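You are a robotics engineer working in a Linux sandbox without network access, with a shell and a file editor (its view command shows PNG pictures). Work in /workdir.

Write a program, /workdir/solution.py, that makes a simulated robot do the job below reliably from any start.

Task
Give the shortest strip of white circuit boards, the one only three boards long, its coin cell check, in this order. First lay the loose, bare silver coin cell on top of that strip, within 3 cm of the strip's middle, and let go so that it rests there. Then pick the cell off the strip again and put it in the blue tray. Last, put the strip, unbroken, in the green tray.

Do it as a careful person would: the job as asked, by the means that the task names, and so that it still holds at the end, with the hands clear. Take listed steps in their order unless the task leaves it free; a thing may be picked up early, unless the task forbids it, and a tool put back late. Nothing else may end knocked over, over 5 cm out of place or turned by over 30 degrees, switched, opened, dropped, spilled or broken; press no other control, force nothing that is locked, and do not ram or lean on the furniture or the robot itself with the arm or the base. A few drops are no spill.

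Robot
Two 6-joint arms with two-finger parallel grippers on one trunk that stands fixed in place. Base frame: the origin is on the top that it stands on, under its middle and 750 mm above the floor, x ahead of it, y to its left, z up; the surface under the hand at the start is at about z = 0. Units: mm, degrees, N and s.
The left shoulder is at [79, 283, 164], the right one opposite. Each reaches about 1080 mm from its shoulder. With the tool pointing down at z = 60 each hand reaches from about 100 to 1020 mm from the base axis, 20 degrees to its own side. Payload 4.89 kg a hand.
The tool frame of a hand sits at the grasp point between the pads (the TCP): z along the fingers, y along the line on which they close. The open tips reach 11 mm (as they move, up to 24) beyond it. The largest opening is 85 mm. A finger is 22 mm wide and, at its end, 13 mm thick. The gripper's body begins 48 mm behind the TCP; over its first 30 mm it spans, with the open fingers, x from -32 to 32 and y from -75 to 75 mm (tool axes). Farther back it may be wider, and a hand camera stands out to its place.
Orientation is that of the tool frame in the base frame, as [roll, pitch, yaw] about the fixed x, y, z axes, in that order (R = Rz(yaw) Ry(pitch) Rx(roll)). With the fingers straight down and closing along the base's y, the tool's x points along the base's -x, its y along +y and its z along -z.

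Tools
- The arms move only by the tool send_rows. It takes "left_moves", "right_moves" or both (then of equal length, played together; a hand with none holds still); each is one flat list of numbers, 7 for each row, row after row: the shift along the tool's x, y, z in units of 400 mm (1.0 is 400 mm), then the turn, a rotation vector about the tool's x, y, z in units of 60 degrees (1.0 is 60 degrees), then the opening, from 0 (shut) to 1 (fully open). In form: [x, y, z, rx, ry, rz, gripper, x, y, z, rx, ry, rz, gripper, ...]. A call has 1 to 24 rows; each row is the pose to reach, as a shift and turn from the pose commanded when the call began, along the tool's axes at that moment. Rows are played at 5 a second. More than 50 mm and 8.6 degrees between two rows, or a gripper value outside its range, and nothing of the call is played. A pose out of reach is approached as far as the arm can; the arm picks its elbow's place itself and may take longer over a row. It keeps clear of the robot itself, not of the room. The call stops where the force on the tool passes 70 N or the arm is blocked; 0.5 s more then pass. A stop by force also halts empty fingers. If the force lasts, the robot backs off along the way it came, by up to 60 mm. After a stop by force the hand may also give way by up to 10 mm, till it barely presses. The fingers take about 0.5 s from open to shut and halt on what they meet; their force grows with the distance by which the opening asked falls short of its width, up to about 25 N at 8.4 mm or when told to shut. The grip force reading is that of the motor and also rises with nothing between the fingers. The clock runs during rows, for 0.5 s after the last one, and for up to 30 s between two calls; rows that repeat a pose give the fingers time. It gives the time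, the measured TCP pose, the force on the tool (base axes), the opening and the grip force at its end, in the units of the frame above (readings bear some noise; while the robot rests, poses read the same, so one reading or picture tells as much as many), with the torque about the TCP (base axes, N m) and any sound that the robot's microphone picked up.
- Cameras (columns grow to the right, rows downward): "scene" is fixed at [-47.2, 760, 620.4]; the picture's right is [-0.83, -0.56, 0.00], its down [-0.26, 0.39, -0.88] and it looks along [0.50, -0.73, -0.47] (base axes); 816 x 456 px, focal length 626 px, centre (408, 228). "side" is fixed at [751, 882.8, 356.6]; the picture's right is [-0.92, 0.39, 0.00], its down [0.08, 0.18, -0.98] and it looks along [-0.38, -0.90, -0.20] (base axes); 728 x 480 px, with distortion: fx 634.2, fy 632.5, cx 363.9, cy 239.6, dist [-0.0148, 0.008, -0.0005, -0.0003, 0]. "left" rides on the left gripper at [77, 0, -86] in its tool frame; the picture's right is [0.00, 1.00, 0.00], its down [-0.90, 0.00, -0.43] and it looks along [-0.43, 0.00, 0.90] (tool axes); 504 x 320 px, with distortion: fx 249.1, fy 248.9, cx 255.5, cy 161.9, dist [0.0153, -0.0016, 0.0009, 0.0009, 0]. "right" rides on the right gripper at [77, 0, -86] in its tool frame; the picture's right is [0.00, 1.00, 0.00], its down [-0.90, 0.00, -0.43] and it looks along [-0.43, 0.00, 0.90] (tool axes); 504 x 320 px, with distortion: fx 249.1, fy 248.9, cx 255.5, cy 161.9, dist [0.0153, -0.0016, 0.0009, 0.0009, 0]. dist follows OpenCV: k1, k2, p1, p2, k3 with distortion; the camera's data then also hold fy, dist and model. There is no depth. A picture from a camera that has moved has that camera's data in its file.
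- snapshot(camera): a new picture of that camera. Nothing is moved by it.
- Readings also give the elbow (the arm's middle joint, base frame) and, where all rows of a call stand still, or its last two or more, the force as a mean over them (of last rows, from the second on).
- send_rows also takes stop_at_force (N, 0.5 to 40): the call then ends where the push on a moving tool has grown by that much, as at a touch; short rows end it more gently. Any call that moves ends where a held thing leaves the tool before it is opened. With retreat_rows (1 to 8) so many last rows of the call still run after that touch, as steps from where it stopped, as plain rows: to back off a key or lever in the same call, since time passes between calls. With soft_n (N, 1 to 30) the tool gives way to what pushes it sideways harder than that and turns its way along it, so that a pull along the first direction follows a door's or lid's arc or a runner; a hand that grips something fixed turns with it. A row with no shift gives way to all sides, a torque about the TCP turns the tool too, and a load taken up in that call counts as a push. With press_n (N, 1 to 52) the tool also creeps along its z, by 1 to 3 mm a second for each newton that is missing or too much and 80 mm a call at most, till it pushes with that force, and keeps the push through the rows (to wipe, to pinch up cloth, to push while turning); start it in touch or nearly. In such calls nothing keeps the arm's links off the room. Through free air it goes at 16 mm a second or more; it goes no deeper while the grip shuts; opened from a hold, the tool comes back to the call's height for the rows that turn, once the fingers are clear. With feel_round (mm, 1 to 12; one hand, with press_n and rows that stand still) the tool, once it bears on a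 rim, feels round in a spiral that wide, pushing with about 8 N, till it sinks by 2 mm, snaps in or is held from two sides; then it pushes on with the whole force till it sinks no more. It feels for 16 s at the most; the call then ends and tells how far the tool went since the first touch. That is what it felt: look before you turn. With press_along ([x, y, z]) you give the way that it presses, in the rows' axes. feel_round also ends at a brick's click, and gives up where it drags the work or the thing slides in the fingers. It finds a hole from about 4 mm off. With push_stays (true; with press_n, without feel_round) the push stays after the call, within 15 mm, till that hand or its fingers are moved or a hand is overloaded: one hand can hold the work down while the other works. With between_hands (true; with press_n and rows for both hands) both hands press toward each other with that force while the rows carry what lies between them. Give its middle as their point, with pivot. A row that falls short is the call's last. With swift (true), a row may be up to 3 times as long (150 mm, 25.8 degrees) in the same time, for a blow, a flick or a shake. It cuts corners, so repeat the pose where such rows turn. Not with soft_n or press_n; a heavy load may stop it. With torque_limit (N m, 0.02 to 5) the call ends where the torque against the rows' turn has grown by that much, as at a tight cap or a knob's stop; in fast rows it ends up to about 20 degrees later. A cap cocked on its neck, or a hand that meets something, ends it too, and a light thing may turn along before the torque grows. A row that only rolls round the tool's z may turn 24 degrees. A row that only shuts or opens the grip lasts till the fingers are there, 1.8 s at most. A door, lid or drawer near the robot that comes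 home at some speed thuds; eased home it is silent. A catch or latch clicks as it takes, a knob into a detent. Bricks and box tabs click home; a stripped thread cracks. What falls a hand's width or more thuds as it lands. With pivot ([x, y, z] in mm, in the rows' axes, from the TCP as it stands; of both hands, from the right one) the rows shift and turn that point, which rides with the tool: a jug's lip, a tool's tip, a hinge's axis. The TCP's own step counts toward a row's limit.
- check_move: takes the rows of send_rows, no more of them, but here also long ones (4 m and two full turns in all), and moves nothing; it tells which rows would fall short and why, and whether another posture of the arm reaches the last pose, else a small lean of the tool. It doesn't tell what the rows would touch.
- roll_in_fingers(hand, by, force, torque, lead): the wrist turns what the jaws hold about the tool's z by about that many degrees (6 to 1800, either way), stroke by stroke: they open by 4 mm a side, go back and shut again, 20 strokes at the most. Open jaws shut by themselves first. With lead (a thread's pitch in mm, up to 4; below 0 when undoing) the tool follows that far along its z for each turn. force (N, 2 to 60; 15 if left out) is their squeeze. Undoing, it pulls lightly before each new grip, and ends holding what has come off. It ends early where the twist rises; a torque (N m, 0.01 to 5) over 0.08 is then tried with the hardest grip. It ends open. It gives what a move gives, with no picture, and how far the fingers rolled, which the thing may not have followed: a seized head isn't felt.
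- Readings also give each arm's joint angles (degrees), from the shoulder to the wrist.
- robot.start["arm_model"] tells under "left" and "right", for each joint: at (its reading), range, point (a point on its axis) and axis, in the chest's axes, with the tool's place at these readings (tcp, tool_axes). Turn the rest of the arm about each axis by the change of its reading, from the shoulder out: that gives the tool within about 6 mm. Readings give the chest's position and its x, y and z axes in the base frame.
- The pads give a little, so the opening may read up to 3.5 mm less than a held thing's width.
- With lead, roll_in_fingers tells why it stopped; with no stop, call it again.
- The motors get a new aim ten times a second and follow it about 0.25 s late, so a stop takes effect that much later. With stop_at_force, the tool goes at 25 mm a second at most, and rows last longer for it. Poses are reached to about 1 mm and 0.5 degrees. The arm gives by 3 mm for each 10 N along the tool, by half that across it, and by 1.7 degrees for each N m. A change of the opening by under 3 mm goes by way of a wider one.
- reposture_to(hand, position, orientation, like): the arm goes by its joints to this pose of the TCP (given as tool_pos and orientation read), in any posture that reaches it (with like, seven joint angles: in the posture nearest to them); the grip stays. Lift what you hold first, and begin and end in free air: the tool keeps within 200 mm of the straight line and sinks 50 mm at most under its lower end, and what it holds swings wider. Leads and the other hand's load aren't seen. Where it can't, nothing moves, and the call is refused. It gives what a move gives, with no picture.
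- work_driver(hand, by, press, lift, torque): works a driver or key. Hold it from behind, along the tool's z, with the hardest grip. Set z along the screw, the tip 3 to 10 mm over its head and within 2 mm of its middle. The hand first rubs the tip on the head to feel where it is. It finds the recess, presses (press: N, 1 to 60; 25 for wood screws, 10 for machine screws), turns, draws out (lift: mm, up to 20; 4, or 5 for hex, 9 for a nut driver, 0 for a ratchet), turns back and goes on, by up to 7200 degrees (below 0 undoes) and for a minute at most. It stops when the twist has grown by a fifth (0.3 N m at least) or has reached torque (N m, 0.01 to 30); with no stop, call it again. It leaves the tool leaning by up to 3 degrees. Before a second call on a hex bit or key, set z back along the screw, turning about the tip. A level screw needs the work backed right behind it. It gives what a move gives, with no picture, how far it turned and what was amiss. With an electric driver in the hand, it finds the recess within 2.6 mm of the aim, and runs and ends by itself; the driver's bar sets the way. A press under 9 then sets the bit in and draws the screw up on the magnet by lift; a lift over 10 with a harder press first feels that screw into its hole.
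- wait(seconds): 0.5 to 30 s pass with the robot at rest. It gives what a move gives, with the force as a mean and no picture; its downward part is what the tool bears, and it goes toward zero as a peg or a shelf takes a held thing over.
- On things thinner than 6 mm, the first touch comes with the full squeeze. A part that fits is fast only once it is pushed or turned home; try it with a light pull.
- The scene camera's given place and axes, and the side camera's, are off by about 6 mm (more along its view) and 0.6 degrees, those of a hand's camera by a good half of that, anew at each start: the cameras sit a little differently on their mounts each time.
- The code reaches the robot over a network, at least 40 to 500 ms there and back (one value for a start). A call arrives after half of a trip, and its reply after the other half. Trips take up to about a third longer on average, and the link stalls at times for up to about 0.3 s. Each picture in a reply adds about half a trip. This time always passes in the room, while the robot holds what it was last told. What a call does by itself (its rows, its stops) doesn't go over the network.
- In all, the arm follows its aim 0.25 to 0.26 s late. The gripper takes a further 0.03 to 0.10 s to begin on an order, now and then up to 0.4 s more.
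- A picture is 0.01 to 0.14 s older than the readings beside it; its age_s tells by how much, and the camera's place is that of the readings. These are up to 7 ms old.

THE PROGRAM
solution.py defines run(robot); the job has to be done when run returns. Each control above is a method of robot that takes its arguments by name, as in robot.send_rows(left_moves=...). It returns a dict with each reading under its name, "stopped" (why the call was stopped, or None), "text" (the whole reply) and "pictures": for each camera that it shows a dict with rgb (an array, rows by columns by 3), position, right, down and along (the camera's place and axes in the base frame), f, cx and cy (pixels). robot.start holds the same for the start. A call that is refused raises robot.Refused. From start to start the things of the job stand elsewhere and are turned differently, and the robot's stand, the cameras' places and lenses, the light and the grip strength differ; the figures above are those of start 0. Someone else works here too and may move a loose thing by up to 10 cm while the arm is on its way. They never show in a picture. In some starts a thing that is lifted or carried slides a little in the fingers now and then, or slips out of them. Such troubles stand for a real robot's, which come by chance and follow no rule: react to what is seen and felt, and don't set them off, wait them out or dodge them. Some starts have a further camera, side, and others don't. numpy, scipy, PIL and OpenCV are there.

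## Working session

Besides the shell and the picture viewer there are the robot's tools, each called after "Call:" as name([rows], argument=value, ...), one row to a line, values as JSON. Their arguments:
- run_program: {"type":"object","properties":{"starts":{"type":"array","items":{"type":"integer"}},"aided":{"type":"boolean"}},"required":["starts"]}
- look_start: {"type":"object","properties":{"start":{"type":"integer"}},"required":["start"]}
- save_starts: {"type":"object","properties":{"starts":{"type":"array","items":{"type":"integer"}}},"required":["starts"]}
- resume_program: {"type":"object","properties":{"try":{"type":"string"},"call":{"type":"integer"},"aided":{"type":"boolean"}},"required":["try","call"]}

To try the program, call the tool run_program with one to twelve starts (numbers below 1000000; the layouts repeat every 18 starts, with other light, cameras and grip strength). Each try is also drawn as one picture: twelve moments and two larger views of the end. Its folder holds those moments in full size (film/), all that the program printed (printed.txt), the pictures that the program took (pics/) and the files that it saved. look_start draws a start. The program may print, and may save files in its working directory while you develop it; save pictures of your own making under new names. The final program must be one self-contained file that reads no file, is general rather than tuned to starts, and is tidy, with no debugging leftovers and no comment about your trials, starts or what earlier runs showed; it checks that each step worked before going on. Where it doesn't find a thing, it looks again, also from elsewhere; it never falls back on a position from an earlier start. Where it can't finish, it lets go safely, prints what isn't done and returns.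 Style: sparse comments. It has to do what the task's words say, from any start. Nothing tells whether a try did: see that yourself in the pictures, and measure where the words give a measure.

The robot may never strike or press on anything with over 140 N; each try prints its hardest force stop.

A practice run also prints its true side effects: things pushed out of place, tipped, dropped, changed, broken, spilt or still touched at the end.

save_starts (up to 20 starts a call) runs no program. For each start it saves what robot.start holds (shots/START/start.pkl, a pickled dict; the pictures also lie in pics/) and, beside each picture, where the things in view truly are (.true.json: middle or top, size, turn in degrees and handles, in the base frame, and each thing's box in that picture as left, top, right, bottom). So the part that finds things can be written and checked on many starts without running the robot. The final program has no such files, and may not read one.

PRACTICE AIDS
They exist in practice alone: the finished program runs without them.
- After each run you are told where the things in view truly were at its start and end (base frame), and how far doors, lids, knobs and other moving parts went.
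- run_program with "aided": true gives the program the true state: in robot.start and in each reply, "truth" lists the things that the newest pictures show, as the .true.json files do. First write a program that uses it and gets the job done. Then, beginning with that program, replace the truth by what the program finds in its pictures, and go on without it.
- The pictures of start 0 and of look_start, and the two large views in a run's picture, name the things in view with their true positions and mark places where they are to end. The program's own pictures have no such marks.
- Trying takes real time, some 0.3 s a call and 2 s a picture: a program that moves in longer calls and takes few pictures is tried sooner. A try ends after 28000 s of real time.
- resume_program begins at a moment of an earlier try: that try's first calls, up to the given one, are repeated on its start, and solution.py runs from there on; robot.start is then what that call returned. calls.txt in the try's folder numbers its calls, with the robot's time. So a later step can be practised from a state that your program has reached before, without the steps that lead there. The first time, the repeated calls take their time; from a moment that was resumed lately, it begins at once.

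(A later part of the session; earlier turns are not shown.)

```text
truly, at the start (base frame, mm): coin cell middle [501.0, 112.0, 2.0], turned 46.0 degrees; shortest circuit board strip middle [560.0, 87.0, 3.0], turned 9.0 degrees; parts tray middle [695.0, -120.0, 18.0], turned 90.0 degrees; parts tray middle [675.0, 50.0, 18.0], turned 90.0 degrees; strip of 13 circuit boards middle [416.0, -218.0, 27.0], turned 74.0 degrees; strip of 14 circuit boards middle [423.0, -151.0, 17.0], turned -82.0 degrees; strip of 14 circuit boards middle [429.0, -210.0, 16.0], turned -91.0 degrees; record button middle [435.0, 383.0, 42.0], slid to -0.0 (shut 0.0, open 2.0); strip of 15 circuit boards middle [431.0, -148.0, 9.0], turned -87.0 degrees; strip of 15 circuit boards middle [442.0, -171.0, 4.0], turned -87.0 degrees; clipper lever middle [625.0, -215.0, 7.0], turned to -0.0 degrees (shut 0.0, open 35.0); strip of 13 circuit boards middle [437.0, -246.0, 15.0], turned -94.0 degrees; strip of 14 circuit boards middle [440.0, -215.0, 9.0], turned 91.0 degrees; strip of 14 circuit boards middle [421.0, -181.0, 12.0], turned 94.0 degrees; strip of 11 circuit boards middle [395.0, -182.0, 23.0], turned 87.0 degrees; strip of 15 circuit boards middle [442.0, -208.0, 3.0], turned -89.0 degrees
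truly, at the end (base frame, mm): coin cell middle [501.0, 112.0, 2.0], turned 46.0 degrees; shortest circuit board strip middle [560.0, 87.0, 3.0], turned 9.0 degrees; parts tray middle [695.0, -120.0, 18.0], turned 90.0 degrees; parts tray middle [675.0, 50.0, 18.0], turned 90.0 degrees; fume fan middle [413.0, 115.0, 60.0], turned 92.0 degrees; fan rotor middle [412.0, 115.0, 60.0], turned to 0.0 degrees (shut 0.0, open 360.0); small circuit board middle [493.0, 221.0, 3.0], turned -155.0 degrees; camera lead plug middle [739.0, 120.0, 3.0], turned 90.0 degrees; strip of 6 circuit boards middle [402.0, 50.0, 17.0], turned -86.0 degrees; camera lead middle [730.0, 220.0, 3.0]; camera lead middle [545.0, 296.0, 3.0]; strip of 12 circuit boards middle [390.0, -11.0, 3.0], turned -77.0 degrees; camera rig middle [614.0, 327.0, 22.0], turned 90.0 degrees; strip of 8 circuit boards middle [395.0, -32.0, 7.0], turned -77.0 degrees; bundled lead middle [481.0, 294.0, 11.0], turned 90.0 degrees; strip of 10 circuit boards middle [399.0, -59.0, 9.0], turned -78.0 degrees
truly, parts that move: record button slides from 0 (shut) to 2 (open) mm: -0 at the start, -0 to -0 on the way, -0 at the end; clipper lever turns from 0 (shut) to 35 (open) degrees: -0 at the start, -0 to -0 on the way, -0 at the end; fan rotor turns from 0 (shut) to 360 (open) degrees: 0 at the start, 0 to 0 on the way, 0 at the end; nail clipper turns from -100 (shut) to 100 (open) degrees: 0 at the start, 0 to 0 on the way, 0 at the end; door key turns from -100 (shut) to 100 (open) degrees: 0 at the start, 0 to 0 on the way, 0 at the end; socket switch turns from -11 (shut) to 11 (open) degrees: -11 at the start, -11 to -11 on the way, -11 at the end
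 3.8 [599.  298.  241.8] [-1.8e+02 -1.0e-01  1.8e+02] w 85.1 gf 0.1 F [1.3 0.2 1. ] None []
 6.1 [600.7 101.3 239. ] [179.9   0.  180. ] w 85.1 gf 0.0 F [-0.1 -0.7 -0.9] None []
 8.7 [601.  -99.6 240. ] [179.9   0.  180. ] w 85.1 gf 0.1 F [-0.7 -0.7  0.1] None []
 10.9 [529.4 -59.3 219.3] [-179.6  -24.9  179.8] w 85.1 gf 0.1 F [0.6 0.  0.7] None []
 13.1 [530.7 109.8 220.8] [ 180.   -24.8 -179.9] w 85.1 gf 0.1 F [-0.5 -0.6  0. ] None []
 15.2 [530.8 279.  219.2] [-180.   -25.   179.8] w 85.1 gf 0.1 F [ 0.3  0.2 -0.8] None []
 17.5 [370.2 281.9 219.7] [ 179.7  -25.2 -179.6] w 85.1 gf 0.1 F [ 0.7 -0.5  0.1] None []
 19.6 [368.8 106.6 222.2] [179.9 -24.9 180. ] w 85.1 gf 0.0 F [-0.1 -0.1  1.5] None []
 21.8 [368.1 -57.7 219.1] [-179.9  -25.1  179.7] w 85.1 gf 0.0 F [ 0.1  0.3 -0.1] None []

start 7: the program ran to its end; ended at 21 s after 25 calls; force stops 0; side effects: none; picture: runs/005_start7/film.png
truly, at the start (base frame, mm): coin cell middle [515.0, 57.0, 2.0], turned -154.0 degrees; shortest circuit board strip middle [560.0, 87.0, 3.0], turned 9.0 degrees; parts tray middle [695.0, -120.0, 18.0], turned 90.0 degrees; parts tray middle [675.0, 50.0, 18.0], turned 90.0 degrees; camera rig middle [614.0, 327.0, 22.0], turned 90.0 degrees; camera lead middle [516.0, 365.0, 12.0]; camera lead middle [514.0, 353.0, 11.0]; camera lead middle [545.0, 296.0, 3.0]; record button middle [435.0, 383.0, 42.0], slid to -0.0 (shut 0.0, open 2.0); camera lead middle [523.0, 369.0, 3.0]; bundled lead middle [481.0, 294.0, 11.0], turned 90.0 degrees; recorder box middle [439.0, 382.0, 21.0], turned 70.0 degrees; strip of 12 circuit boards middle [555.0, 462.0, 3.0], turned -123.0 degrees; strip of 10 circuit boards middle [537.0, 474.0, 9.0], turned -125.0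 degrees; small circuit board middle [493.0, 221.0, 3.0], turned -155.0 degrees; clipper lever middle [625.0, -215.0, 7.0], turned to -0.0 degrees (shut 0.0, open 35.0)
truly, at the end (base frame, mm): coin cell middle [515.0, 57.0, 2.0], turned -154.0 degrees; shortest circuit board strip middle [560.0, 87.0, 3.0], turned 9.0 degrees; parts tray middle [695.0, -120.0, 18.0], turned 90.0 degrees; parts tray middle [675.0, 50.0, 18.0], turned 90.0 degrees; fume fan middle [413.0, 115.0, 60.0], turned 92.0 degrees; fan rotor middle [412.0, 115.0, 60.0], turned to 0.0 degrees (shut 0.0, open 360.0); small circuit board middle [493.0, 221.0, 3.0], turned -155.0 degrees; camera lead plug middle [739.0, 120.0, 3.0], turned 90.0 degrees; strip of 6 circuit boards middle [402.0, 50.0, 17.0], turned -86.0 degrees; camera lead middle [730.0, 220.0, 3.0]; camera lead middle [545.0, 296.0, 3.0]; strip of 12 circuit boards middle [390.0, -11.0, 3.0], turned -77.0 degrees; camera rig middle [614.0, 327.0, 22.0], turned 90.0 degrees; strip of 8 circuit boards middle [395.0, -32.0, 7.0], turned -77.0 degrees; bundled lead middle [481.0, 294.0, 11.0], turned 90.0 degrees; strip of 10 circuit boards middle [399.0, -59.0, 9.0], turned -78.0 degrees
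truly, parts that move: record button slides from 0 (shut) to 2 (open) mm: -0 at the start, -0 to -0 on the way, -0 at the end; clipper lever turns from 0 (shut) to 35 (open) degrees: -0 at the start, -0 to -0 on the way, -0 at the end; fan rotor turns from 0 (shut) to 360 (open) degrees: 0 at the start, 0 to 0 on the way, 0 at the end; nail clipper turns from -100 (shut) to 100 (open) degrees: 0 at the start, 0 to 0 on the way, 0 at the end; door key turns from -100 (shut) to 100 (open) degrees: 0 at the start, 0 to 0 on the way, 0 at the end; socket switch turns from -11 (shut) to 11 (open) degrees: -11 at the start, -11 to -11 on the way, -11 at the end
 3.0 [601.3 297.6 238.6] [-180.    0.  180.] w 85.2 gf 0.0 F [-0.3  0.6  0.7] None []
 4.8 [596.7 102.  240.7] [179.9   0.  180. ] w 85.2 gf 0.0 F [0.6 1.5 0.1] None []
 6.7 [ 597.5 -100.1  239.5] [179.9   0.  180. ] w 85.2 gf 0.1 F [ 0.1 -0.2 -0.1] None []
 8.3 [533.  -59.9 221.7] [-179.6  -25.1  179.8] w 85.2 gf 0.0 F [ 0.9 -1.1  0.7] None []
 10.0 [531.6 111.2 219.4] [-179.9  -24.8 -180. ] w 85.2 gf 0.1 F [0.6 0.  0.1] None []
 11.6 [530.8 280.1 220. ] [-180.   -25.1 -179.9] w 85.2 gf 0.0 F [1.  0.5 0.2] None []
 13.2 [368.8 278.6 219.4] [ 179.9  -25.1 -179.9] w 85.2 gf 0.0 F [ 0.3 -0.1  0. ] None []
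 14.9 [369.5 109.4 220.8] [ 179.6  -24.9 -180. ] w 85.2 gf 0.0 F [-0.1  0.  -0.6] None []
 16.5 [370.7 -56.1 221.8] [-179.7  -25.1 -179.9] w 85.2 gf 0.1 F [-0.2 -0.2  0.2] None []

start 8: the program ran to its end; ended at 23 s after 25 calls; force stops 0; side effects: none; picture: runs/005_start8/film.png
truly, at the start (base frame, mm): coin cell middle [574.0, 187.0, 2.0], turned -26.0 degrees; shortest circuit board strip middle [510.0, 87.0, 3.0], turned 9.0 degrees; parts tray middle [645.0, -120.0, 18.0], turned 90.0 degrees; parts tray middle [625.0, 50.0, 18.0], turned 90.0 degrees; clipper lever middle [575.0, -215.0, 7.0], turned to -0.0 degrees (shut 0.0, open 35.0); door key middle [585.0, -238.0, 1.0], turned to 0.0 degrees (shut -100.0, open 100.0); nail clipper middle [574.0, -216.0, 3.0], turned to 0.0 degrees (shut -100.0, open 100.0); mobile phone middle [609.0, -304.0, 5.0], turned 122.0 degrees; key bunch middle [562.0, -249.0, 2.0], turned 90.0 degrees; plastic pry pick middle [569.0, -271.0, 2.0], turned 90.0 degrees; camera rig middle [564.0, 327.0, 22.0], turned 90.0 degrees; camera lead middle [495.0, 296.0, 3.0]; camera lead middle [680.0, 220.0, 3.0]; small circuit board middle [443.0, 221.0, 3.0], turned -155.0 degrees; bundled lead middle [431.0, 294.0, 11.0], turned 90.0 degrees; camera lead middle [464.0, 353.0, 11.0]
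truly, at the end (base frame, mm): coin cell middle [574.0, 187.0, 2.0], turned -26.0 degrees; shortest circuit board strip middle [510.0, 87.0, 3.0], turned 9.0 degrees; parts tray middle [645.0, -120.0, 18.0], turned 90.0 degrees; parts tray middle [625.0, 50.0, 18.0], turned 90.0 degrees; fume fan middle [363.0, 115.0, 60.0], turned 92.0 degrees; fan rotor middle [362.0, 115.0, 60.0], turned to 0.0 degrees (shut 0.0, open 360.0); small circuit board middle [443.0, 221.0, 3.0], turned -155.0 degrees; camera lead plug middle [689.0, 120.0, 3.0], turned 90.0 degrees; strip of 6 circuit boards middle [352.0, 50.0, 17.0], turned -86.0 degrees; camera lead middle [680.0, 220.0, 3.0]; strip of 12 circuit boards middle [340.0, -11.0, 3.0], turned -77.0 degrees; camera lead middle [495.0, 296.0, 3.0]; strip of 8 circuit boards middle [345.0, -32.0, 7.0], turned -77.0 degrees; camera rig middle [564.0, 327.0, 22.0], turned 90.0 degrees; strip of 10 circuit boards middle [349.0, -59.0, 9.0], turned -78.0 degrees; strip of 9 circuit boards middle [314.0, 4.0, 8.0], turned 107.0 degrees
truly, parts that move: clipper lever turns from 0 (shut) to 35 (open) degrees: -0 at the start, -0 to -0 on the way, -0 at the end; door key turns from -100 (shut) to 100 (open) degrees: 0 at the start, 0 to 0 on the way, 0 at the end; nail clipper turns from -100 (shut) to 100 (open) degrees: 0 at the start, 0 to 0 on the way, 0 at the end; fan rotor turns from 0 (shut) to 360 (open) degrees: 0 at the start, 0 to 0 on the way, 0 at the end; record button slides from 0 (shut) to 2 (open) mm: -0 at the start, -0 to -0 on the way, -0 at the end; socket switch turns from -11 (shut) to 11 (open) degrees: -11 at the start, -11 to -11 on the way, -11 at the end
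 3.4 [600.3 298.5 240.2] [-179.9    0.   180. ] w 85.2 gf 0.0 F [-0.2 -0.1 -0.4] None []
 5.5 [601.1 100.6 240.2] [180.   0. 180.] w 85.2 gf 0.2 F [ 0.   0.6 -1. ] None []
 7.5 [ 600.5 -100.2  239.1] [180.   0. 180.] w 85.2 gf 0.1 F [-0.4 -0.2  0. ] None []
 9.2 [528.5 -60.2 221.3] [ 179.8  -24.8 -179.9] w 85.2 gf 0.1 F [0.  0.1 0.1] None []
 10.9 [530.5 113.6 220.5] [-180.   -25.3 -180. ] w 85.2 gf 0.0 F [-0.4  0.3  0.2] None []
 12.5 [531.4 278.9 217.8] [-179.7  -24.8  180. ] w 85.2 gf 0.1 F [ 0.1 -0.8 -0.1] None []
 14.2 [367.9 279.1 219.9] [ 179.6  -25.  -179.8] w 85.2 gf 0.1 F [-0.1 -0.2 -0.2] None []
 15.9 [369.  108.7 220.7] [-180.   -25.2  180. ] w 85.2 gf 0.0 F [ 0.5 -0.4  1.1] None []
 17.6 [369.6 -60.  220.6] [-179.9  -25.1  179.8] w 85.2 gf 0.0 F [0.3 0.2 0.1] None []

start 9: the program ran to its end; ended at 28 s after 25 calls; force stops 0; side effects: none; picture: runs/005_start9/film.png
truly, at the start (base frame, mm): coin cell middle [610.0, 204.0, 2.0], turned 124.0 degrees; shortest circuit board strip middle [560.0, 87.0, 3.0], turned 9.0 degrees; parts tray middle [695.0, -120.0, 18.0], turned 90.0 degrees; parts tray middle [675.0, 50.0, 18.0], turned 90.0 degrees; camera rig middle [614.0, 327.0, 22.0], turned 90.0 degrees; camera lead middle [545.0, 296.0, 3.0]; camera lead middle [730.0, 220.0, 3.0]; clipper lever middle [625.0, -215.0, 7.0], turned to -0.0 degrees (shut 0.0, open 35.0); door key middle [635.0, -238.0, 1.0], turned to 0.0 degrees (shut -100.0, open 100.0); nail clipper middle [624.0, -216.0, 3.0], turned to 0.0 degrees (shut -100.0, open 100.0); key bunch middle [612.0, -249.0, 2.0], turned 90.0 degrees; plastic pry pick middle [619.0, -271.0, 2.0], turned 90.0 degrees; mobile phone middle [659.0, -304.0, 5.0],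 turned 122.0 degrees; camera lead middle [516.0, 365.0, 12.0]; camera lead middle [514.0, 353.0, 11.0]; camera lead middle [523.0, 369.0, 3.0]
truly, at the end (base frame, mm): coin cell middle [610.0, 204.0, 2.0], turned 124.0 degrees; shortest circuit board strip middle [560.0, 87.0, 3.0], turned 9.0 degrees; parts tray middle [695.0, -120.0, 18.0], turned 90.0 degrees; parts tray middle [675.0, 50.0, 18.0], turned 90.0 degrees; fume fan middle [413.0, 115.0, 60.0], turned 92.0 degrees; fan rotor middle [412.0, 115.0, 60.0], turned to 0.0 degrees (shut 0.0, open 360.0); small circuit board middle [493.0, 221.0, 3.0], turned -155.0 degrees; camera lead plug middle [739.0, 120.0, 3.0], turned 90.0 degrees; strip of 6 circuit boards middle [402.0, 50.0, 17.0], turned -86.0 degrees; camera lead middle [730.0, 220.0, 3.0]; camera lead middle [545.0, 296.0, 3.0]; strip of 12 circuit boards middle [390.0, -11.0, 3.0], turned -77.0 degrees; camera rig middle [614.0, 327.0, 22.0], turned 90.0 degrees; strip of 8 circuit boards middle [395.0, -32.0, 7.0], turned -77.0 degrees; bundled lead middle [481.0, 294.0, 11.0], turned 90.0 degrees; strip of 10 circuit boards middle [399.0, -59.0, 9.0], turned -78.0 degrees
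truly, parts that move: clipper lever turns from 0 (shut) to 35 (open) degrees: -0 at the start, -0 to -0 on the way, -0 at the end; door key turns from -100 (shut) to 100 (open) degrees: 0 at the start, 0 to 0 on the way, 0 at the end; nail clipper turns from -100 (shut) to 100 (open) degrees: 0 at the start, 0 to 0 on the way, 0 at the end; fan rotor turns from 0 (shut) to 360 (open) degrees: 0 at the start, 0 to 0 on the way, 0 at the end; record button slides from 0 (shut) to 2 (open) mm: -0 at the start, -0 to -0 on the way, -0 at the end; socket switch turns from -11 (shut) to 11 (open) degrees: -11 at the start, -11 to -11 on the way, -11 at the end
 3.5 [599.7 299.6 241.5] [ 180.    0. -180.] w 85.1 gf 0.0 F [ 0.3 -0.1 -0.3] None []
 5.8 [602.5 102.3 238.2] [ 179.9    0.  -180. ] w 85.1 gf 0.1 F [ 0.7  0.6 -0.3] None []
 8.2 [ 598.  -102.1  239.4] [ 180.    0. -180.] w 85.1 gf 0.1 F [-0.1  0.6  0.7] None []
 10.3 [529.9 -61.3 219. ] [-179.8  -25.1 -180. ] w 85.1 gf 0.0 F [ 0.7  0.2 -1.4] None []
 12.5 [529.1 110.7 220.5] [180.  -24.8 179.7] w 85.1 gf 0.0 F [ 0.3 -0.4  0.4] None []
 14.6 [529.1 279.8 222. ] [ 179.9  -24.8 -179.8] w 85.1 gf 0.0 F [ 0.5 -0.2  0.1] None []
 16.7 [369.1 280.9 223. ] [-179.9  -25.3 -179.9] w 85.1 gf 0.0 F [0.1 0.2 1. ] None []
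 18.8 [371.9 110.  218.5] [179.8 -25.  179.9] w 85.1 gf 0.0 F [-0.2 -0.6  0. ] None []
 20.9 [372.6 -58.1 223.7] [-179.9  -25.1 -180. ] w 85.1 gf 0.1 F [ 0.6 -0.7 -0.6] None []

start 10: the program ran to its end; ended at 23 s after 25 calls; force stops 0; side effects: none; picture: runs/005_start10/film.png
truly, at the start (base frame, mm): coin cell middle [653.0, 132.0, 2.0], turned 143.0 degrees; shortest circuit board strip middle [560.0, -13.0, 3.0], turned 9.0 degrees; parts tray middle [695.0, -220.0, 18.0], turned 90.0 degrees; parts tray middle [675.0, -50.0, 18.0], turned 90.0 degrees; camera rig middle [614.0, 227.0, 22.0], turned 90.0 degrees; clipper lever middle [625.0, -315.0, 7.0], turned to -0.0 degrees (shut 0.0, open 35.0); nail clipper middle [624.0, -316.0, 3.0], turned to 0.0 degrees (shut -100.0, open 100.0); strip of 12 circuit boards middle [555.0, 362.0, 3.0], turned -123.0 degrees; door key middle [635.0, -338.0, 1.0], turned to 0.0 degrees (shut -100.0, open 100.0); key bunch middle [612.0, -349.0, 2.0], turned 90.0 degrees; camera lead middle [516.0, 265.0, 12.0]; strip of 10 circuit boards middle [537.0, 374.0, 9.0], turned -125.0 degrees; camera lead middle [523.0, 269.0, 3.0]; camera lead middle [514.0, 253.0, 11.0]; plastic pry pick middle [619.0, -371.0, 2.0], turned 90.0 degrees; camera lead middle [730.0, 120.0, 3.0]
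truly, at the end (base frame, mm): coin cell middle [653.0, 132.0, 2.0], turned 143.0 degrees; shortest circuit board strip middle [560.0, -13.0, 3.0], turned 9.0 degrees; parts tray middle [695.0, -220.0, 18.0], turned 90.0 degrees; parts tray middle [675.0, -50.0, 18.0], turned 90.0 degrees; fume fan middle [413.0, 15.0, 60.0], turned 92.0 degrees; fan rotor middle [412.0, 15.0, 60.0], turned to 0.0 degrees (shut 0.0, open 360.0); small circuit board middle [493.0, 121.0, 3.0], turned -155.0 degrees; camera lead plug middle [739.0, 20.0, 3.0], turned 90.0 degrees; strip of 6 circuit boards middle [402.0, -50.0, 17.0], turned -86.0 degrees; camera lead middle [730.0, 120.0, 3.0]; camera lead middle [545.0, 196.0, 3.0]; strip of 12 circuit boards middle [390.0, -111.0, 3.0], turned -77.0 degrees; camera rig middle [614.0, 227.0, 22.0], turned 90.0 degrees; strip of 8 circuit boards middle [395.0, -132.0, 7.0], turned -77.0 degrees; bundled lead middle [481.0, 194.0, 11.0], turned 90.0 degrees; strip of 10 circuit boards middle [399.0, -159.0, 9.0], turned -78.0 degrees
truly, parts that move: clipper lever turns from 0 (shut) to 35 (open) degrees: -0 at the start, -0 to -0 on the way, -0 at the end; nail clipper turns from -100 (shut) to 100 (open) degrees: 0 at the start, 0 to 0 on the way, 0 at the end; door key turns from -100 (shut) to 100 (open) degrees: 0 at the start, 0 to 0 on the way, 0 at the end; record button slides from 0 (shut) to 2 (open) mm: -0 at the start, -0 to -0 on the way, -0 at the end; fan rotor turns from 0 (shut) to 360 (open) degrees: 0 at the start, 0 to 0 on the way, 0 at the end; socket switch turns from -11 (shut) to 11 (open) degrees: -11 at the start, -11 to -11 on the way, -11 at the end
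 3.2 [600.8 299.2 241.2] [ 1.8e+02  1.0e-01 -1.8e+02] w 85.2 gf 0.1 F [0.  0.7 0.7] None []
 5.2 [597.5 100.1 239.8] [ 180.    0. -180.] w 85.2 gf 0.0 F [ 0.7  0.4 -0.8] None []
 7.0 [600.4 -99.6 239.6] [ 179.9    0.  -180. ] w 85.2 gf 0.0 F [-0.9 -0.4 -0.7] None []
 8.7 [531.7 -59.9 220.9] [-179.8  -24.9  179.9] w 85.2 gf 0.0 F [0.7 0.1 0. ] None []
 10.4 [528.9 110.4 220. ] [-180.   -25.  -179.9] w 85.2 gf 0.1 F [ 0.  -0.1 -0.6] None []
 12.0 [533.1 281.5 222.2] [-180.   -25.  -179.8] w 85.2 gf 0.0 F [-0.2  0.   0.3] None []
 13.7 [367.6 278.4 217.9] [180.  -25.3 179.6] w 85.2 gf 0.1 F [0.3 0.6 0.1] None []
 15.3 [370.5 111.5 217.4] [ 179.6  -25.  -179.9] w 85.2 gf 0.1 F [ 0.6 -0.2 -0.1] None []
 17.0 [370.8 -60.5 221.1] [-180.   -24.9  179.9] w 85.2 gf 0.0 F [ 0.3 -0.1 -0.6] None []

start 11: the program ran to its end; ended at 24 s after 25 calls; force stops 0; side effects: none; picture: runs/005_start11/film.png
truly, at the start (base frame, mm): coin cell middle [485.0, 205.0, 2.0], turned 149.0 degrees; shortest circuit board strip middle [510.0, 137.0, 3.0], turned 9.0 degrees; parts tray middle [645.0, -70.0, 18.0], turned 90.0 degrees; parts tray middle [625.0, 100.0, 18.0], turned 90.0 degrees; camera rig middle [564.0, 377.0, 22.0], turned 90.0 degrees; clipper lever middle [575.0, -165.0, 7.0], turned to -0.0 degrees (shut 0.0, open 35.0); nail clipper middle [574.0, -166.0, 3.0], turned to 0.0 degrees (shut -100.0, open 100.0); camera lead middle [495.0, 346.0, 3.0]; door key middle [585.0, -188.0, 1.0], turned to 0.0 degrees (shut -100.0, open 100.0); key bunch middle [562.0, -199.0, 2.0], turned 90.0 degrees; camera lead middle [680.0, 270.0, 3.0]; camera lead middle [466.0, 415.0, 12.0]; camera lead middle [464.0, 403.0, 11.0]; plastic pry pick middle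 [569.0, -221.0, 2.0], turned 90.0 degrees; camera lead middle [473.0, 419.0, 3.0]; strip of 13 circuit boards middle [366.0, -168.0, 27.0], turned 74.0 degrees
truly, at the end (base frame, mm): coin cell middle [485.0, 205.0, 2.0], turned 149.0 degrees; shortest circuit board strip middle [510.0, 137.0, 3.0], turned 9.0 degrees; parts tray middle [645.0, -70.0, 18.0], turned 90.0 degrees; parts tray middle [625.0, 100.0, 18.0], turned 90.0 degrees; fume fan middle [363.0, 165.0, 60.0], turned 92.0 degrees; fan rotor middle [362.0, 165.0, 60.0], turned to 0.0 degrees (shut 0.0, open 360.0); small circuit board middle [443.0, 271.0, 3.0], turned -155.0 degrees; camera lead plug middle [689.0, 170.0, 3.0], turned 90.0 degrees; strip of 6 circuit boards middle [352.0, 100.0, 17.0], turned -86.0 degrees; camera lead middle [680.0, 270.0, 3.0]; strip of 12 circuit boards middle [340.0, 39.0, 3.0], turned -77.0 degrees; camera lead middle [495.0, 346.0, 3.0]; strip of 8 circuit boards middle [345.0, 18.0, 7.0], turned -77.0 degrees; camera rig middle [564.0, 377.0, 22.0], turned 90.0 degrees; strip of 10 circuit boards middle [349.0, -9.0, 9.0], turned -78.0 degrees; strip of 9 circuit boards middle [314.0, 54.0, 8.0], turned 107.0 degrees
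truly, parts that move: clipper lever turns from 0 (shut) to 35 (open) degrees: -0 at the start, -0 to -0 on the way, -0 at the end; nail clipper turns from -100 (shut) to 100 (open) degrees: 0 at the start, 0 to 0 on the way, 0 at the end; door key turns from -100 (shut) to 100 (open) degrees: 0 at the start, 0 to 0 on the way, 0 at the end; record button slides from 0 (shut) to 2 (open) mm: -0 at the start, -0 to -0 on the way, -0 at the end; fan rotor turns from 0 (shut) to 360 (open) degrees: 0 at the start, 0 to 0 on the way, 0 at the end; socket switch turns from -11 (shut) to 11 (open) degrees: -11 at the start, -11 to -11 on the way, -11 at the end
 3.8 [600.9 298.5 240.5] [180.   0. 180.] w 85.3 gf 0.0 F [ 0.7  0.1 -0.7] None []
 5.8 [599.8 100.  237.5] [180.   0. 180.] w 85.3 gf 0.1 F [ 0.3  0.5 -0.5] None []
 7.8 [598.5 -99.1 240.9] [179.9   0.  180. ] w 85.3 gf 0.0 F [ 0.3 -0.5  0.7] None []
 9.6 [530.4 -59.  220.8] [-180.   -24.7 -179.9] w 85.3 gf 0.1 F [ 0.4 -0.3  0.6] None []
 11.3 [531.8 110.9 220.4] [-179.9  -25.4 -179.9] w 85.3 gf 0.0 F [ 0.  -0.4  0.4] None []
 13.1 [528.9 281.2 221.2] [180.  -24.8 179.7] w 85.3 gf 0.1 F [-0.4 -0.2  0.8] None []
 14.8 [370.3 277.3 220.1] [ 179.9  -24.9 -179.8] w 85.3 gf 0.1 F [-0.4 -0.1  0.5] None []
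 16.6 [371.4 108.2 218.2] [-179.9  -25.1 -180. ] w 85.3 gf 0.1 F [0.  0.1 0.2] None []
 18.4 [368.2 -59.6 220.5] [-179.9  -25.1 -180. ] w 85.3 gf 0.1 F [ 0.   0.9 -0.6] None []
```

```bash
cd /workdir; cat > d1.py <<'E'
import pickle,cv2,numpy as np
from scipy.spatial.transform import Rotation as Rot
def load(s): return pickle.load(open(f'runs/005_start{s}/log.pkl','rb'))
tiles=[]
for s in range(12):
    log=load(s)
    P=[r['pictures']['left'] for t,m,r in log]
    mx=np.max([p['rgb'] for p in P],0)
    tiles.append(cv2.resize(np.hstack([mx[180:250,120:190],mx[180:250,320:390]]),None,fx=2.5,fy=2.5,interpolation=cv2.INTER_CUBIC))
    t,m,r=log[0]; p=P[0]
    R=Rot.from_euler('xyz',m['left_orientation'],degrees=True)
    print(s,R.inv().apply(p['position']-np.array(m['left_tool_pos'])).round(1),R.inv().apply(p['along']).round(4),m['left_grip_width'],p['age_s'])
cv2.imwrite('v/a.png',np.vstack([np.hstack(tiles[i:i+4]) for i in (0,4,8)])[...,::-1])
E
python3 d1.py
```

```text
0 [ 77.   -0.2 -87.7] [-4.291e-01 -7.000e-04  9.033e-01] 85.3 0.022
1 [ 76.9  -0.  -87.7] [-4.305e-01  8.000e-04  9.026e-01] 85.5 0.081
2 [ 77.3  -0.4 -87.7] [-0.4323  0.      0.9017] 85.4 0.021
3 [ 76.8  -0.  -87.6] [-4.291e-01 -4.000e-04  9.033e-01] 85.3 0.045
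4 [ 76.8   0.2 -87.7] [-4.318e-01 -4.000e-04  9.020e-01] 85.3 0.024
5 [ 76.8   0.  -87.6] [-0.429   0.0019  0.9033] 85.3 0.047
6 [ 76.8  -0.2 -87.9] [-4.331e-01 -4.000e-04  9.013e-01] 85.1 0.053
7 [ 76.8  -0.1 -87.2] [-0.4307  0.0023  0.9025] 85.2 0.041
8 [ 76.9  -0.1 -87.1] [-0.4311  0.0025  0.9023] 85.2 0.04
9 [ 76.8   0.3 -87.5] [-0.429  -0.002   0.9033] 85.1 0.064
10 [ 77.    0.1 -87.4] [-0.4287 -0.0017  0.9034] 85.2 0.026
11 [ 77.    0.2 -87.4] [-4.311e-01 -5.000e-04  9.023e-01] 85.3 0.035
```

View /workdir/v/a.png

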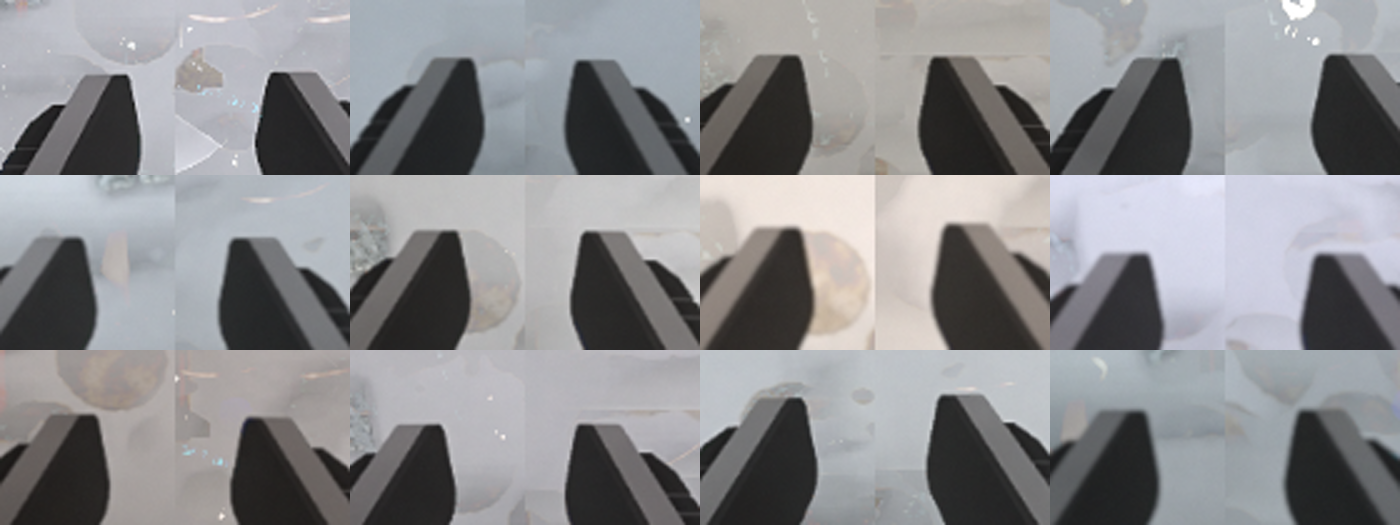

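```bash
cd /workdir; cat > vis.py <<'E'
import numpy as np, cv2
from scipy import ndimage as ndi
from scipy.spatial.transform import Rotation as Rot

class View:
    def __init__(self, pic):
        self.rgb = np.asarray(pic['rgb'], np.float32)
        self.pos = np.array(pic['position'], float)
        self.axes = np.array([pic['right'], pic['down'], pic['along']], float)
        self.f = np.array([pic['f'], pic.get('fy', pic['f'])])
        self.c = np.array([pic['cx'], pic['cy']])
        self.dist = np.array(pic.get('dist', np.zeros(5)), float)
        self.valid = np.ones(self.rgb.shape[:2], np.float32)
    def project(self, pts):
        q = (np.asarray(pts, float) - self.pos) @ self.axes.T
        depth = np.maximum(q[..., 2], 1.0)
        x, y = np.clip(q[..., 0] / depth, -2, 2), np.clip(q[..., 1] / depth, -2, 2)
        k1, k2, p1, p2, k3 = self.dist
        r2 = x * x + y * y
        k = 1 + r2 * (k1 + r2 * (k2 + r2 * k3))
        xd = x * k + 2 * p1 * x * y + p2 * (r2 + 2 * x * x)
        yd = y * k + p1 * (r2 + 2 * y * y) + 2 * p2 * x * y
        return (np.stack([xd, yd], -1) * self.f + self.c).astype(np.float32)
    def sample(self, pts, *images):
        uv = self.project(pts)
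        return [cv2.remap(im, uv, None, cv2.INTER_LINEAR) for im in images]

def plane(x0, x1, y0, y1, res, z):
    x, y = np.meshgrid(np.arange(x0, x1, res), np.arange(y0, y1, res), indexing='ij')
    return np.stack([x, y, np.full_like(x, z)], -1).astype(float)

def tip_marks(bright):
    out = []
    for flip in (False, True):
        g = bright[:, ::-1] if flip else bright
        half = g[170:260, 100:230]
        level = np.median(half[:15])
        lab, n = ndi.label(half < 0.72 * level)
        m = lab == np.bincount(lab[lab > 0]).argmax()
        top = np.flatnonzero(m.sum(1) >= 6)[0]
        cols = np.flatnonzero(m[top + 2])
        prof = half[top - 5:top + 6, cols[2]:cols[-2]].mean(1)
        cover = np.clip((prof[:2].mean() - prof) / (prof[:2].mean() - prof[-3:].mean()), -0.2, 1.2)
        d = np.maximum(-np.diff(prof), 0) ** 2
        v = top - 5 + (d * (np.arange(len(d)) + 0.5)).sum() / d.sum()
        us = []
        for r in range(int(round(v)) + 6, int(round(v)) + 15):
            e = np.flatnonzero(m[r])[-1]
            d = np.maximum(np.diff(half[r, e - 5:e + 6]), 0) ** 2
            us.append(e - 5 + (d * (np.arange(len(d)) + 0.5)).sum() / d.sum())
        u = 100 + np.mean(us)
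        out.append([bright.shape[1] - 1 - u if flip else u, 170 + v])
    return np.array(out)
E
cat > d2.py <<'E'
import pickle
from vis import *
def load(s): return pickle.load(open(f'runs/005_start{s}/log.pkl','rb'))
M=[]
for s in range(12):
    log=load(s)
    V=[View(r['pictures']['left']) for t,m,r in log]
    b=np.sort([v.rgb.mean(2) for v in V[:9]],0)[-2]
    m=tip_marks(b); M.append(m.ravel()); print(s,m.ravel().round(1),(m[1,0]-m[0,0]).round(1))
print(np.mean(M,0),np.std(M,0))
for s in (1,):
    log=load(s)
    V=[View(r['pictures']['left']) for t,m,r in log]
    G=plane(150,800,-350,450,1.5,3)
    ims=[v.sample(G,v.rgb)[0] for v in V[:9]]
    cv2.imwrite('v/a.png',np.vstack([np.hstack(ims[i:i+3]) for i in (0,3,6)])[...,::-1])
E
python3 d2.py
```

```text
0 [172.9 209.5 356.  204.3] 183.1
1 [171.1 202.9 337.6 203.6] 166.5
2 [161.8 201.7 340.1 202.3] 178.3
3 [173.3 202.8 357.8 201.4] 184.6
4 [155.  204.5 340.  204.6] 185.1
5 [165.  201.8 340.6 202. ] 175.6
6 [162.  200.9 345.2 198.9] 183.2
7 [161.5 210.9 353.5 211. ] 192.0
8 [160.3 205.4 352.2 197.8] 191.9
9 [158.7 209.4 338.3 209.2] 179.6
10 [166.8 198.7 343.1 197.5] 176.3
11 [160.  203.7 346.7 203.4] 186.6
[164.0256212  204.3439053  345.92621599 203.01023305] [5.62908257 3.62086307 6.9110295  3.93640333][ WARN:0@1.824] global loadsave.cpp:1063 imwrite_ Unsupported depth image for selected encoder is fallbacked to CV_8U.
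```

View /workdir/v/a.png

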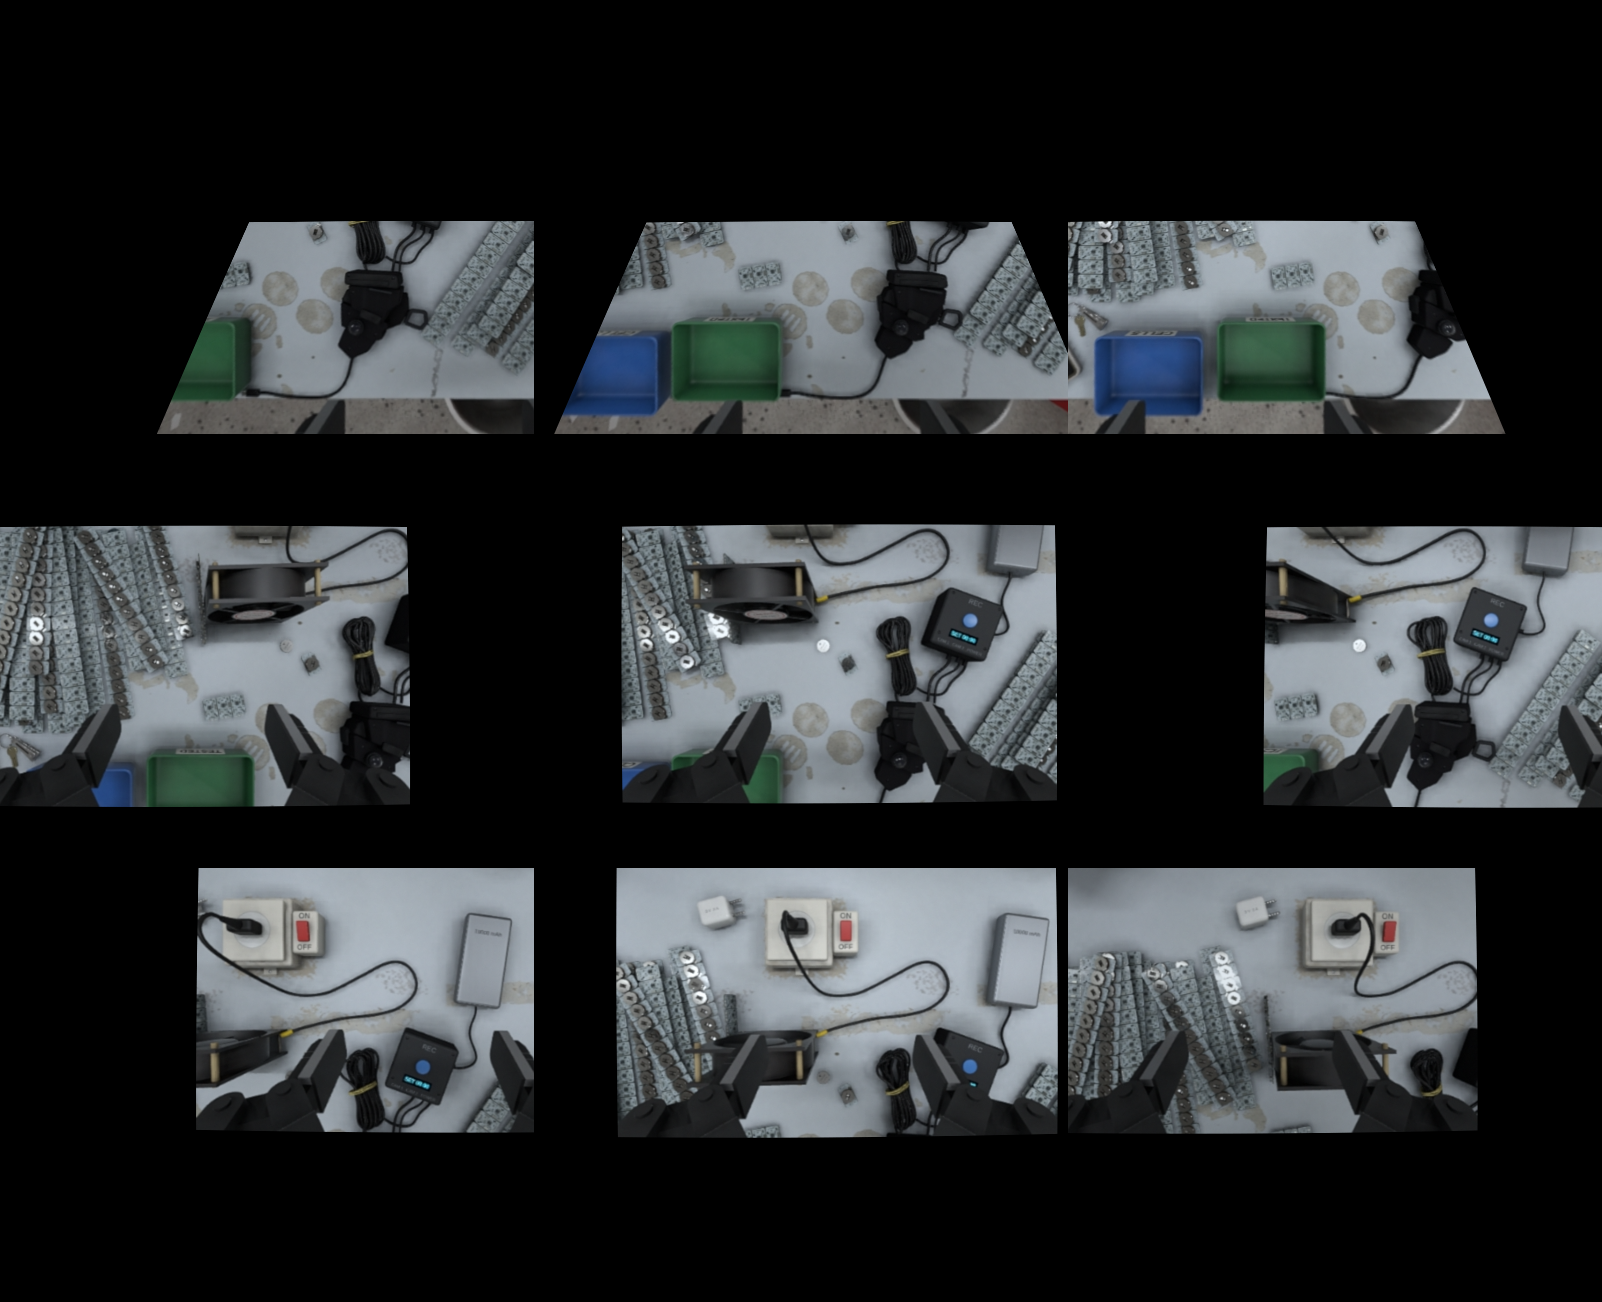

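```bash
cd /workdir; python3 - <<'E'
import re
s=open('vis.py').read()
s=s[:s.index('def tip_marks')]+'''def edge_at(profile):
    step = np.maximum(np.diff(profile), 0) ** 2
    return (step * (np.arange(len(step)) + 0.5)).sum() / (step.sum() + 1e-9)

def tip_marks(bright):
    marks = []
    for flip in (False, True):
        half = (bright[:, ::-1] if flip else bright)[170:280, 100:230]
        lab, _ = ndi.label(ndi.binary_opening(half < 0.72 * np.median(half[:15]), iterations=2))
        m = lab == np.bincount(lab[lab > 0]).argmax()
        top = np.flatnonzero(m.sum(1) >= 6)[0]
        cols = np.flatnonzero(m[top + 2])
        v = top - 5 + edge_at(-half[top - 5:top + 6, cols[2]:cols[-2]].mean(1))
        inner = np.flatnonzero(m.any(0))[-1]
        row = int(np.flatnonzero(m[:, inner - 1]).mean())
        u = 100 + inner - 5 + edge_at(half[row - 3:row + 4, inner - 5:inner + 6].mean(0))
        marks.append([bright.shape[1] - 1 - u if flip else u, 170 + v])
    return np.array(marks)

def fit_disc(view, centre, z, radius=10.0):
    res = 0.5
    G = plane(centre[0] - 24, centre[0] + 24.1, centre[1] - 24, centre[1] + 24.1, res, z)
    g = cv2.GaussianBlur(view.sample(G, view.rgb)[0].mean(2), (0, 0), 1.0)
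    gx, gy = np.gradient(g, res)
    w = (gx + 1j * gy) ** 2 / (gx ** 2 + gy ** 2 + 2.0 ** 2)
    a, b = np.meshgrid(np.arange(-26, 27) * res, np.arange(-26, 27) * res, indexing='ij')
    r = np.hypot(a, b); k = np.exp(-0.5 * ((r - radius) / 0.7) ** 2); k /= k.sum(); th = np.arctan2(b, a)
    S = cv2.filter2D(w.real, -1, k * np.cos(2 * th)) + cv2.filter2D(w.imag, -1, k * np.sin(2 * th))
    i, j = np.unravel_index(S.argmax(), S.shape)
    return G[i, j, :2], S.max()
'''
open('vis.py','w').write(s)
E
cat > d2.py <<'E'
import pickle
from vis import *
def load(s): return pickle.load(open(f'runs/005_start{s}/log.pkl','rb'))
M=[];E=[]
np.set_printoptions(suppress=True,linewidth=200)
for s in range(12):
    log=load(s)
    V=[View(r['pictures']['left']) for t,m,r in log]
    b=np.max([v.rgb.mean(2) for v in V[:9]],0)
    m=tip_marks(b); M.append(m.ravel())
    c=[t for t in log[9][2]['truth'] if t['name']=='coin cell'][0]['centre']
    e=[fit_disc(v,c,3.0) for v in V[9:11]]
    E.append(np.r_[e[0][0]-c[:2],e[1][0]-c[:2]])
    print(s,m.ravel().round(1),(m[1,0]-m[0,0]).round(1),E[-1],round(e[0][1],2),round(e[1][1],2))
M=np.array(M);E=np.array(E)
print(np.mean(M,0),np.std(M,0))
X=np.c_[np.ones(12),(M[:,0]+M[:,2])/2-255.5,(M[:,1]+M[:,3])/2-203,M[:,2]-M[:,0]-175,M[:,3]-M[:,1]]
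co=np.linalg.lstsq(X,E,rcond=None)[0]; print(co.round(2)); print((E-X@co).std(0),E.std(0))
E
python3 d2.py
```

```text
0 [175.8 209.4 351.5 208.5] 175.7 [0.  3.  0.5 3.5] 0.83 0.76
1 [194.5 202.9 335.5 203.6] 141.0 [2.  0.  2.5 0. ] 0.91 0.68
2 [164.5 201.6 336.9 202.2] 172.4 [-1.5 -2.5 -0.5 -3.5] 0.88 0.72
3 [176.1 202.8 354.2 201.4] 178.1 [-2.5  3.5 -1.   4. ] 0.91 0.68
4 [158.2 204.5 337.  204.8] 178.8 [-1.5 -4.5  0.5 -4.5] 0.74 0.6
5 [167.7 201.8 337.7 202.2] 170.0 [-1.  -0.5 -0.5 -0.5] 0.85 0.59
6 [165.1 200.6 342.1 199.1] 177.0 [-2.  -2.  -0.5 -1.5] 0.97 0.68
7 [164.9 211.  349.9 211.1] 185.0 [-0.5  1.   1.5  1. ] 0.96 0.61
8 [163.3 205.3 341.8 206.6] 178.4 [-1.  -1.5 -0.5 -3. ] 0.87 0.68
9 [161.7 209.4 335.6 209.3] 173.8 [ 1.5 -4.5  3.  -4. ] 0.68 0.59
10 [214.  198.6 340.2 197.4] 126.2 [-3.5 -2.5 -2.5 -2.5] 0.88 0.7
11 [163.  203.8 343.5 203.5] 180.5 [-2.  -1.5  0.  -0.5] 0.97 0.64
[172.39814494 204.31323608 342.15126016 204.13914755] [15.60615172  3.67838886  6.1963696   3.94896191]
[[-1.65 -0.58 -0.46 -0.78]
 [-0.1   0.45 -0.14  0.41]
 [ 0.35 -0.07  0.37  0.01]
 [-0.08  0.19 -0.07  0.17]
 [ 0.01  0.98 -0.36  0.23]]
[0.88506866 1.15397283 0.7819026  1.36918342] [1.51382518 2.44948974 1.46427362 2.65720979]
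```

```bash
cd /workdir; python3 - <<'E'
s=open('vis.py').read()
a=s.index('def tip_marks'); b=s.index('def fit_disc')
s=s[:a]+'''def tip_marks(bright):
    marks = []
    for flip in (False, True):
        half = (bright[:, ::-1] if flip else bright)[170:280, 100:230]
        dark, light = np.percentile(half, [10, 75])
        lab, _ = ndi.label(ndi.binary_opening(half < dark + 0.25 * (light - dark)))
        m = lab == np.bincount(lab[lab > 0]).argmax()
        top = np.flatnonzero(m.sum(1) >= 3)[0]
        col = np.flatnonzero(m[top + 1])[-1]
        v = top - 9 + edge_at(-half[top - 9:top + 4, col - 9:col - 2].mean(1))
        inner = np.flatnonzero(m[:top + 40].any(0))[-1]
        row = int(np.flatnonzero(m[:, inner - 1]).mean())
        u = 100 + inner - 4 + edge_at(half[row - 3:row + 4, inner - 4:inner + 7].mean(0))
        marks.append([bright.shape[1] - 1 - u if flip else u, 170 + v])
    return np.array(marks)

'''+s[b:]
open('vis.py','w').write(s)
E
python3 d2.py
```

```text
0 [175.8 209.4 351.5 208.5] 175.8 [0.  3.  0.5 3.5] 0.83 0.76
1 [173.2 202.5 335.5 203.7] 162.3 [2.  0.  2.5 0. ] 0.91 0.68
2 [164.5 201.7 336.9 202.2] 172.4 [-1.5 -2.5 -0.5 -3.5] 0.88 0.72
3 [176.1 202.9 354.2 201.4] 178.1 [-2.5  3.5 -1.   4. ] 0.91 0.68
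4 [158.2 204.6 337.  204.9] 178.8 [-1.5 -4.5  0.5 -4.5] 0.74 0.6
5 [167.7 201.9 337.7 202.2] 170.0 [-1.  -0.5 -0.5 -0.5] 0.85 0.59
6 [165.1 200.8 342.1 199.2] 177.1 [-2.  -2.  -0.5 -1.5] 0.97 0.68
7 [164.9 211.1 349.9 211.2] 185.0 [-0.5  1.   1.5  1. ] 0.96 0.61
8 [163.3 205.3 341.8 206.6] 178.4 [-1.  -1.5 -0.5 -3. ] 0.87 0.68
9 [161.7 209.4 335.6 209.3] 173.8 [ 1.5 -4.5  3.  -4. ] 0.68 0.59
10 [166.4 198.  340.2 197.5] 173.8 [-3.5 -2.5 -2.5 -2.5] 0.88 0.7
11 [163.  204.  343.5 203.6] 180.5 [-2.  -1.5  0.  -0.5] 0.97 0.64
[166.65289889 204.29884801 342.16379812 204.19032326] [5.36931742 3.77147492 6.19595827 3.94164713]
[[-1.42 -0.35 -0.35 -0.47]
 [-0.04  0.52 -0.1   0.5 ]
 [ 0.38 -0.    0.39  0.06]
 [-0.23 -0.01 -0.16 -0.05]
 [-0.16  0.65 -0.45 -0.09]]
[0.39490692 0.46949376 0.62841208 0.71435861] [1.51382518 2.44948974 1.46427362 2.65720979]
```

```bash
cd /workdir; cat > d3.py <<'E'
import pickle
from vis import *
def load(s): return pickle.load(open(f'runs/005_start{s}/log.pkl','rb'))
rows=[]
for s in range(12):
    log=load(s)
    V=[View(r['pictures']['left']) for t,m,r in log]
    T={t['name']:t for l in log for t in l[2]['truth']}
    row=[]
    for name,z,idx in (('coin cell',3,[0,1,3,4,5,7,9,10]),('small circuit board',6,[1,3,4,5,6,7,11])):
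        c=T[name]['centre']
        for i in idx:
            G=plane(c[0]-25,c[0]+25,c[1]-25,c[1]+25,0.5,z)
            row.append(V[i].sample(G,V[i].rgb)[0])
    rows.append(np.hstack(row))
cv2.imwrite('v/a.png',np.vstack(rows)[...,::-1].astype(np.uint8))
E
python3 d3.py
```

```text
(no output)
```

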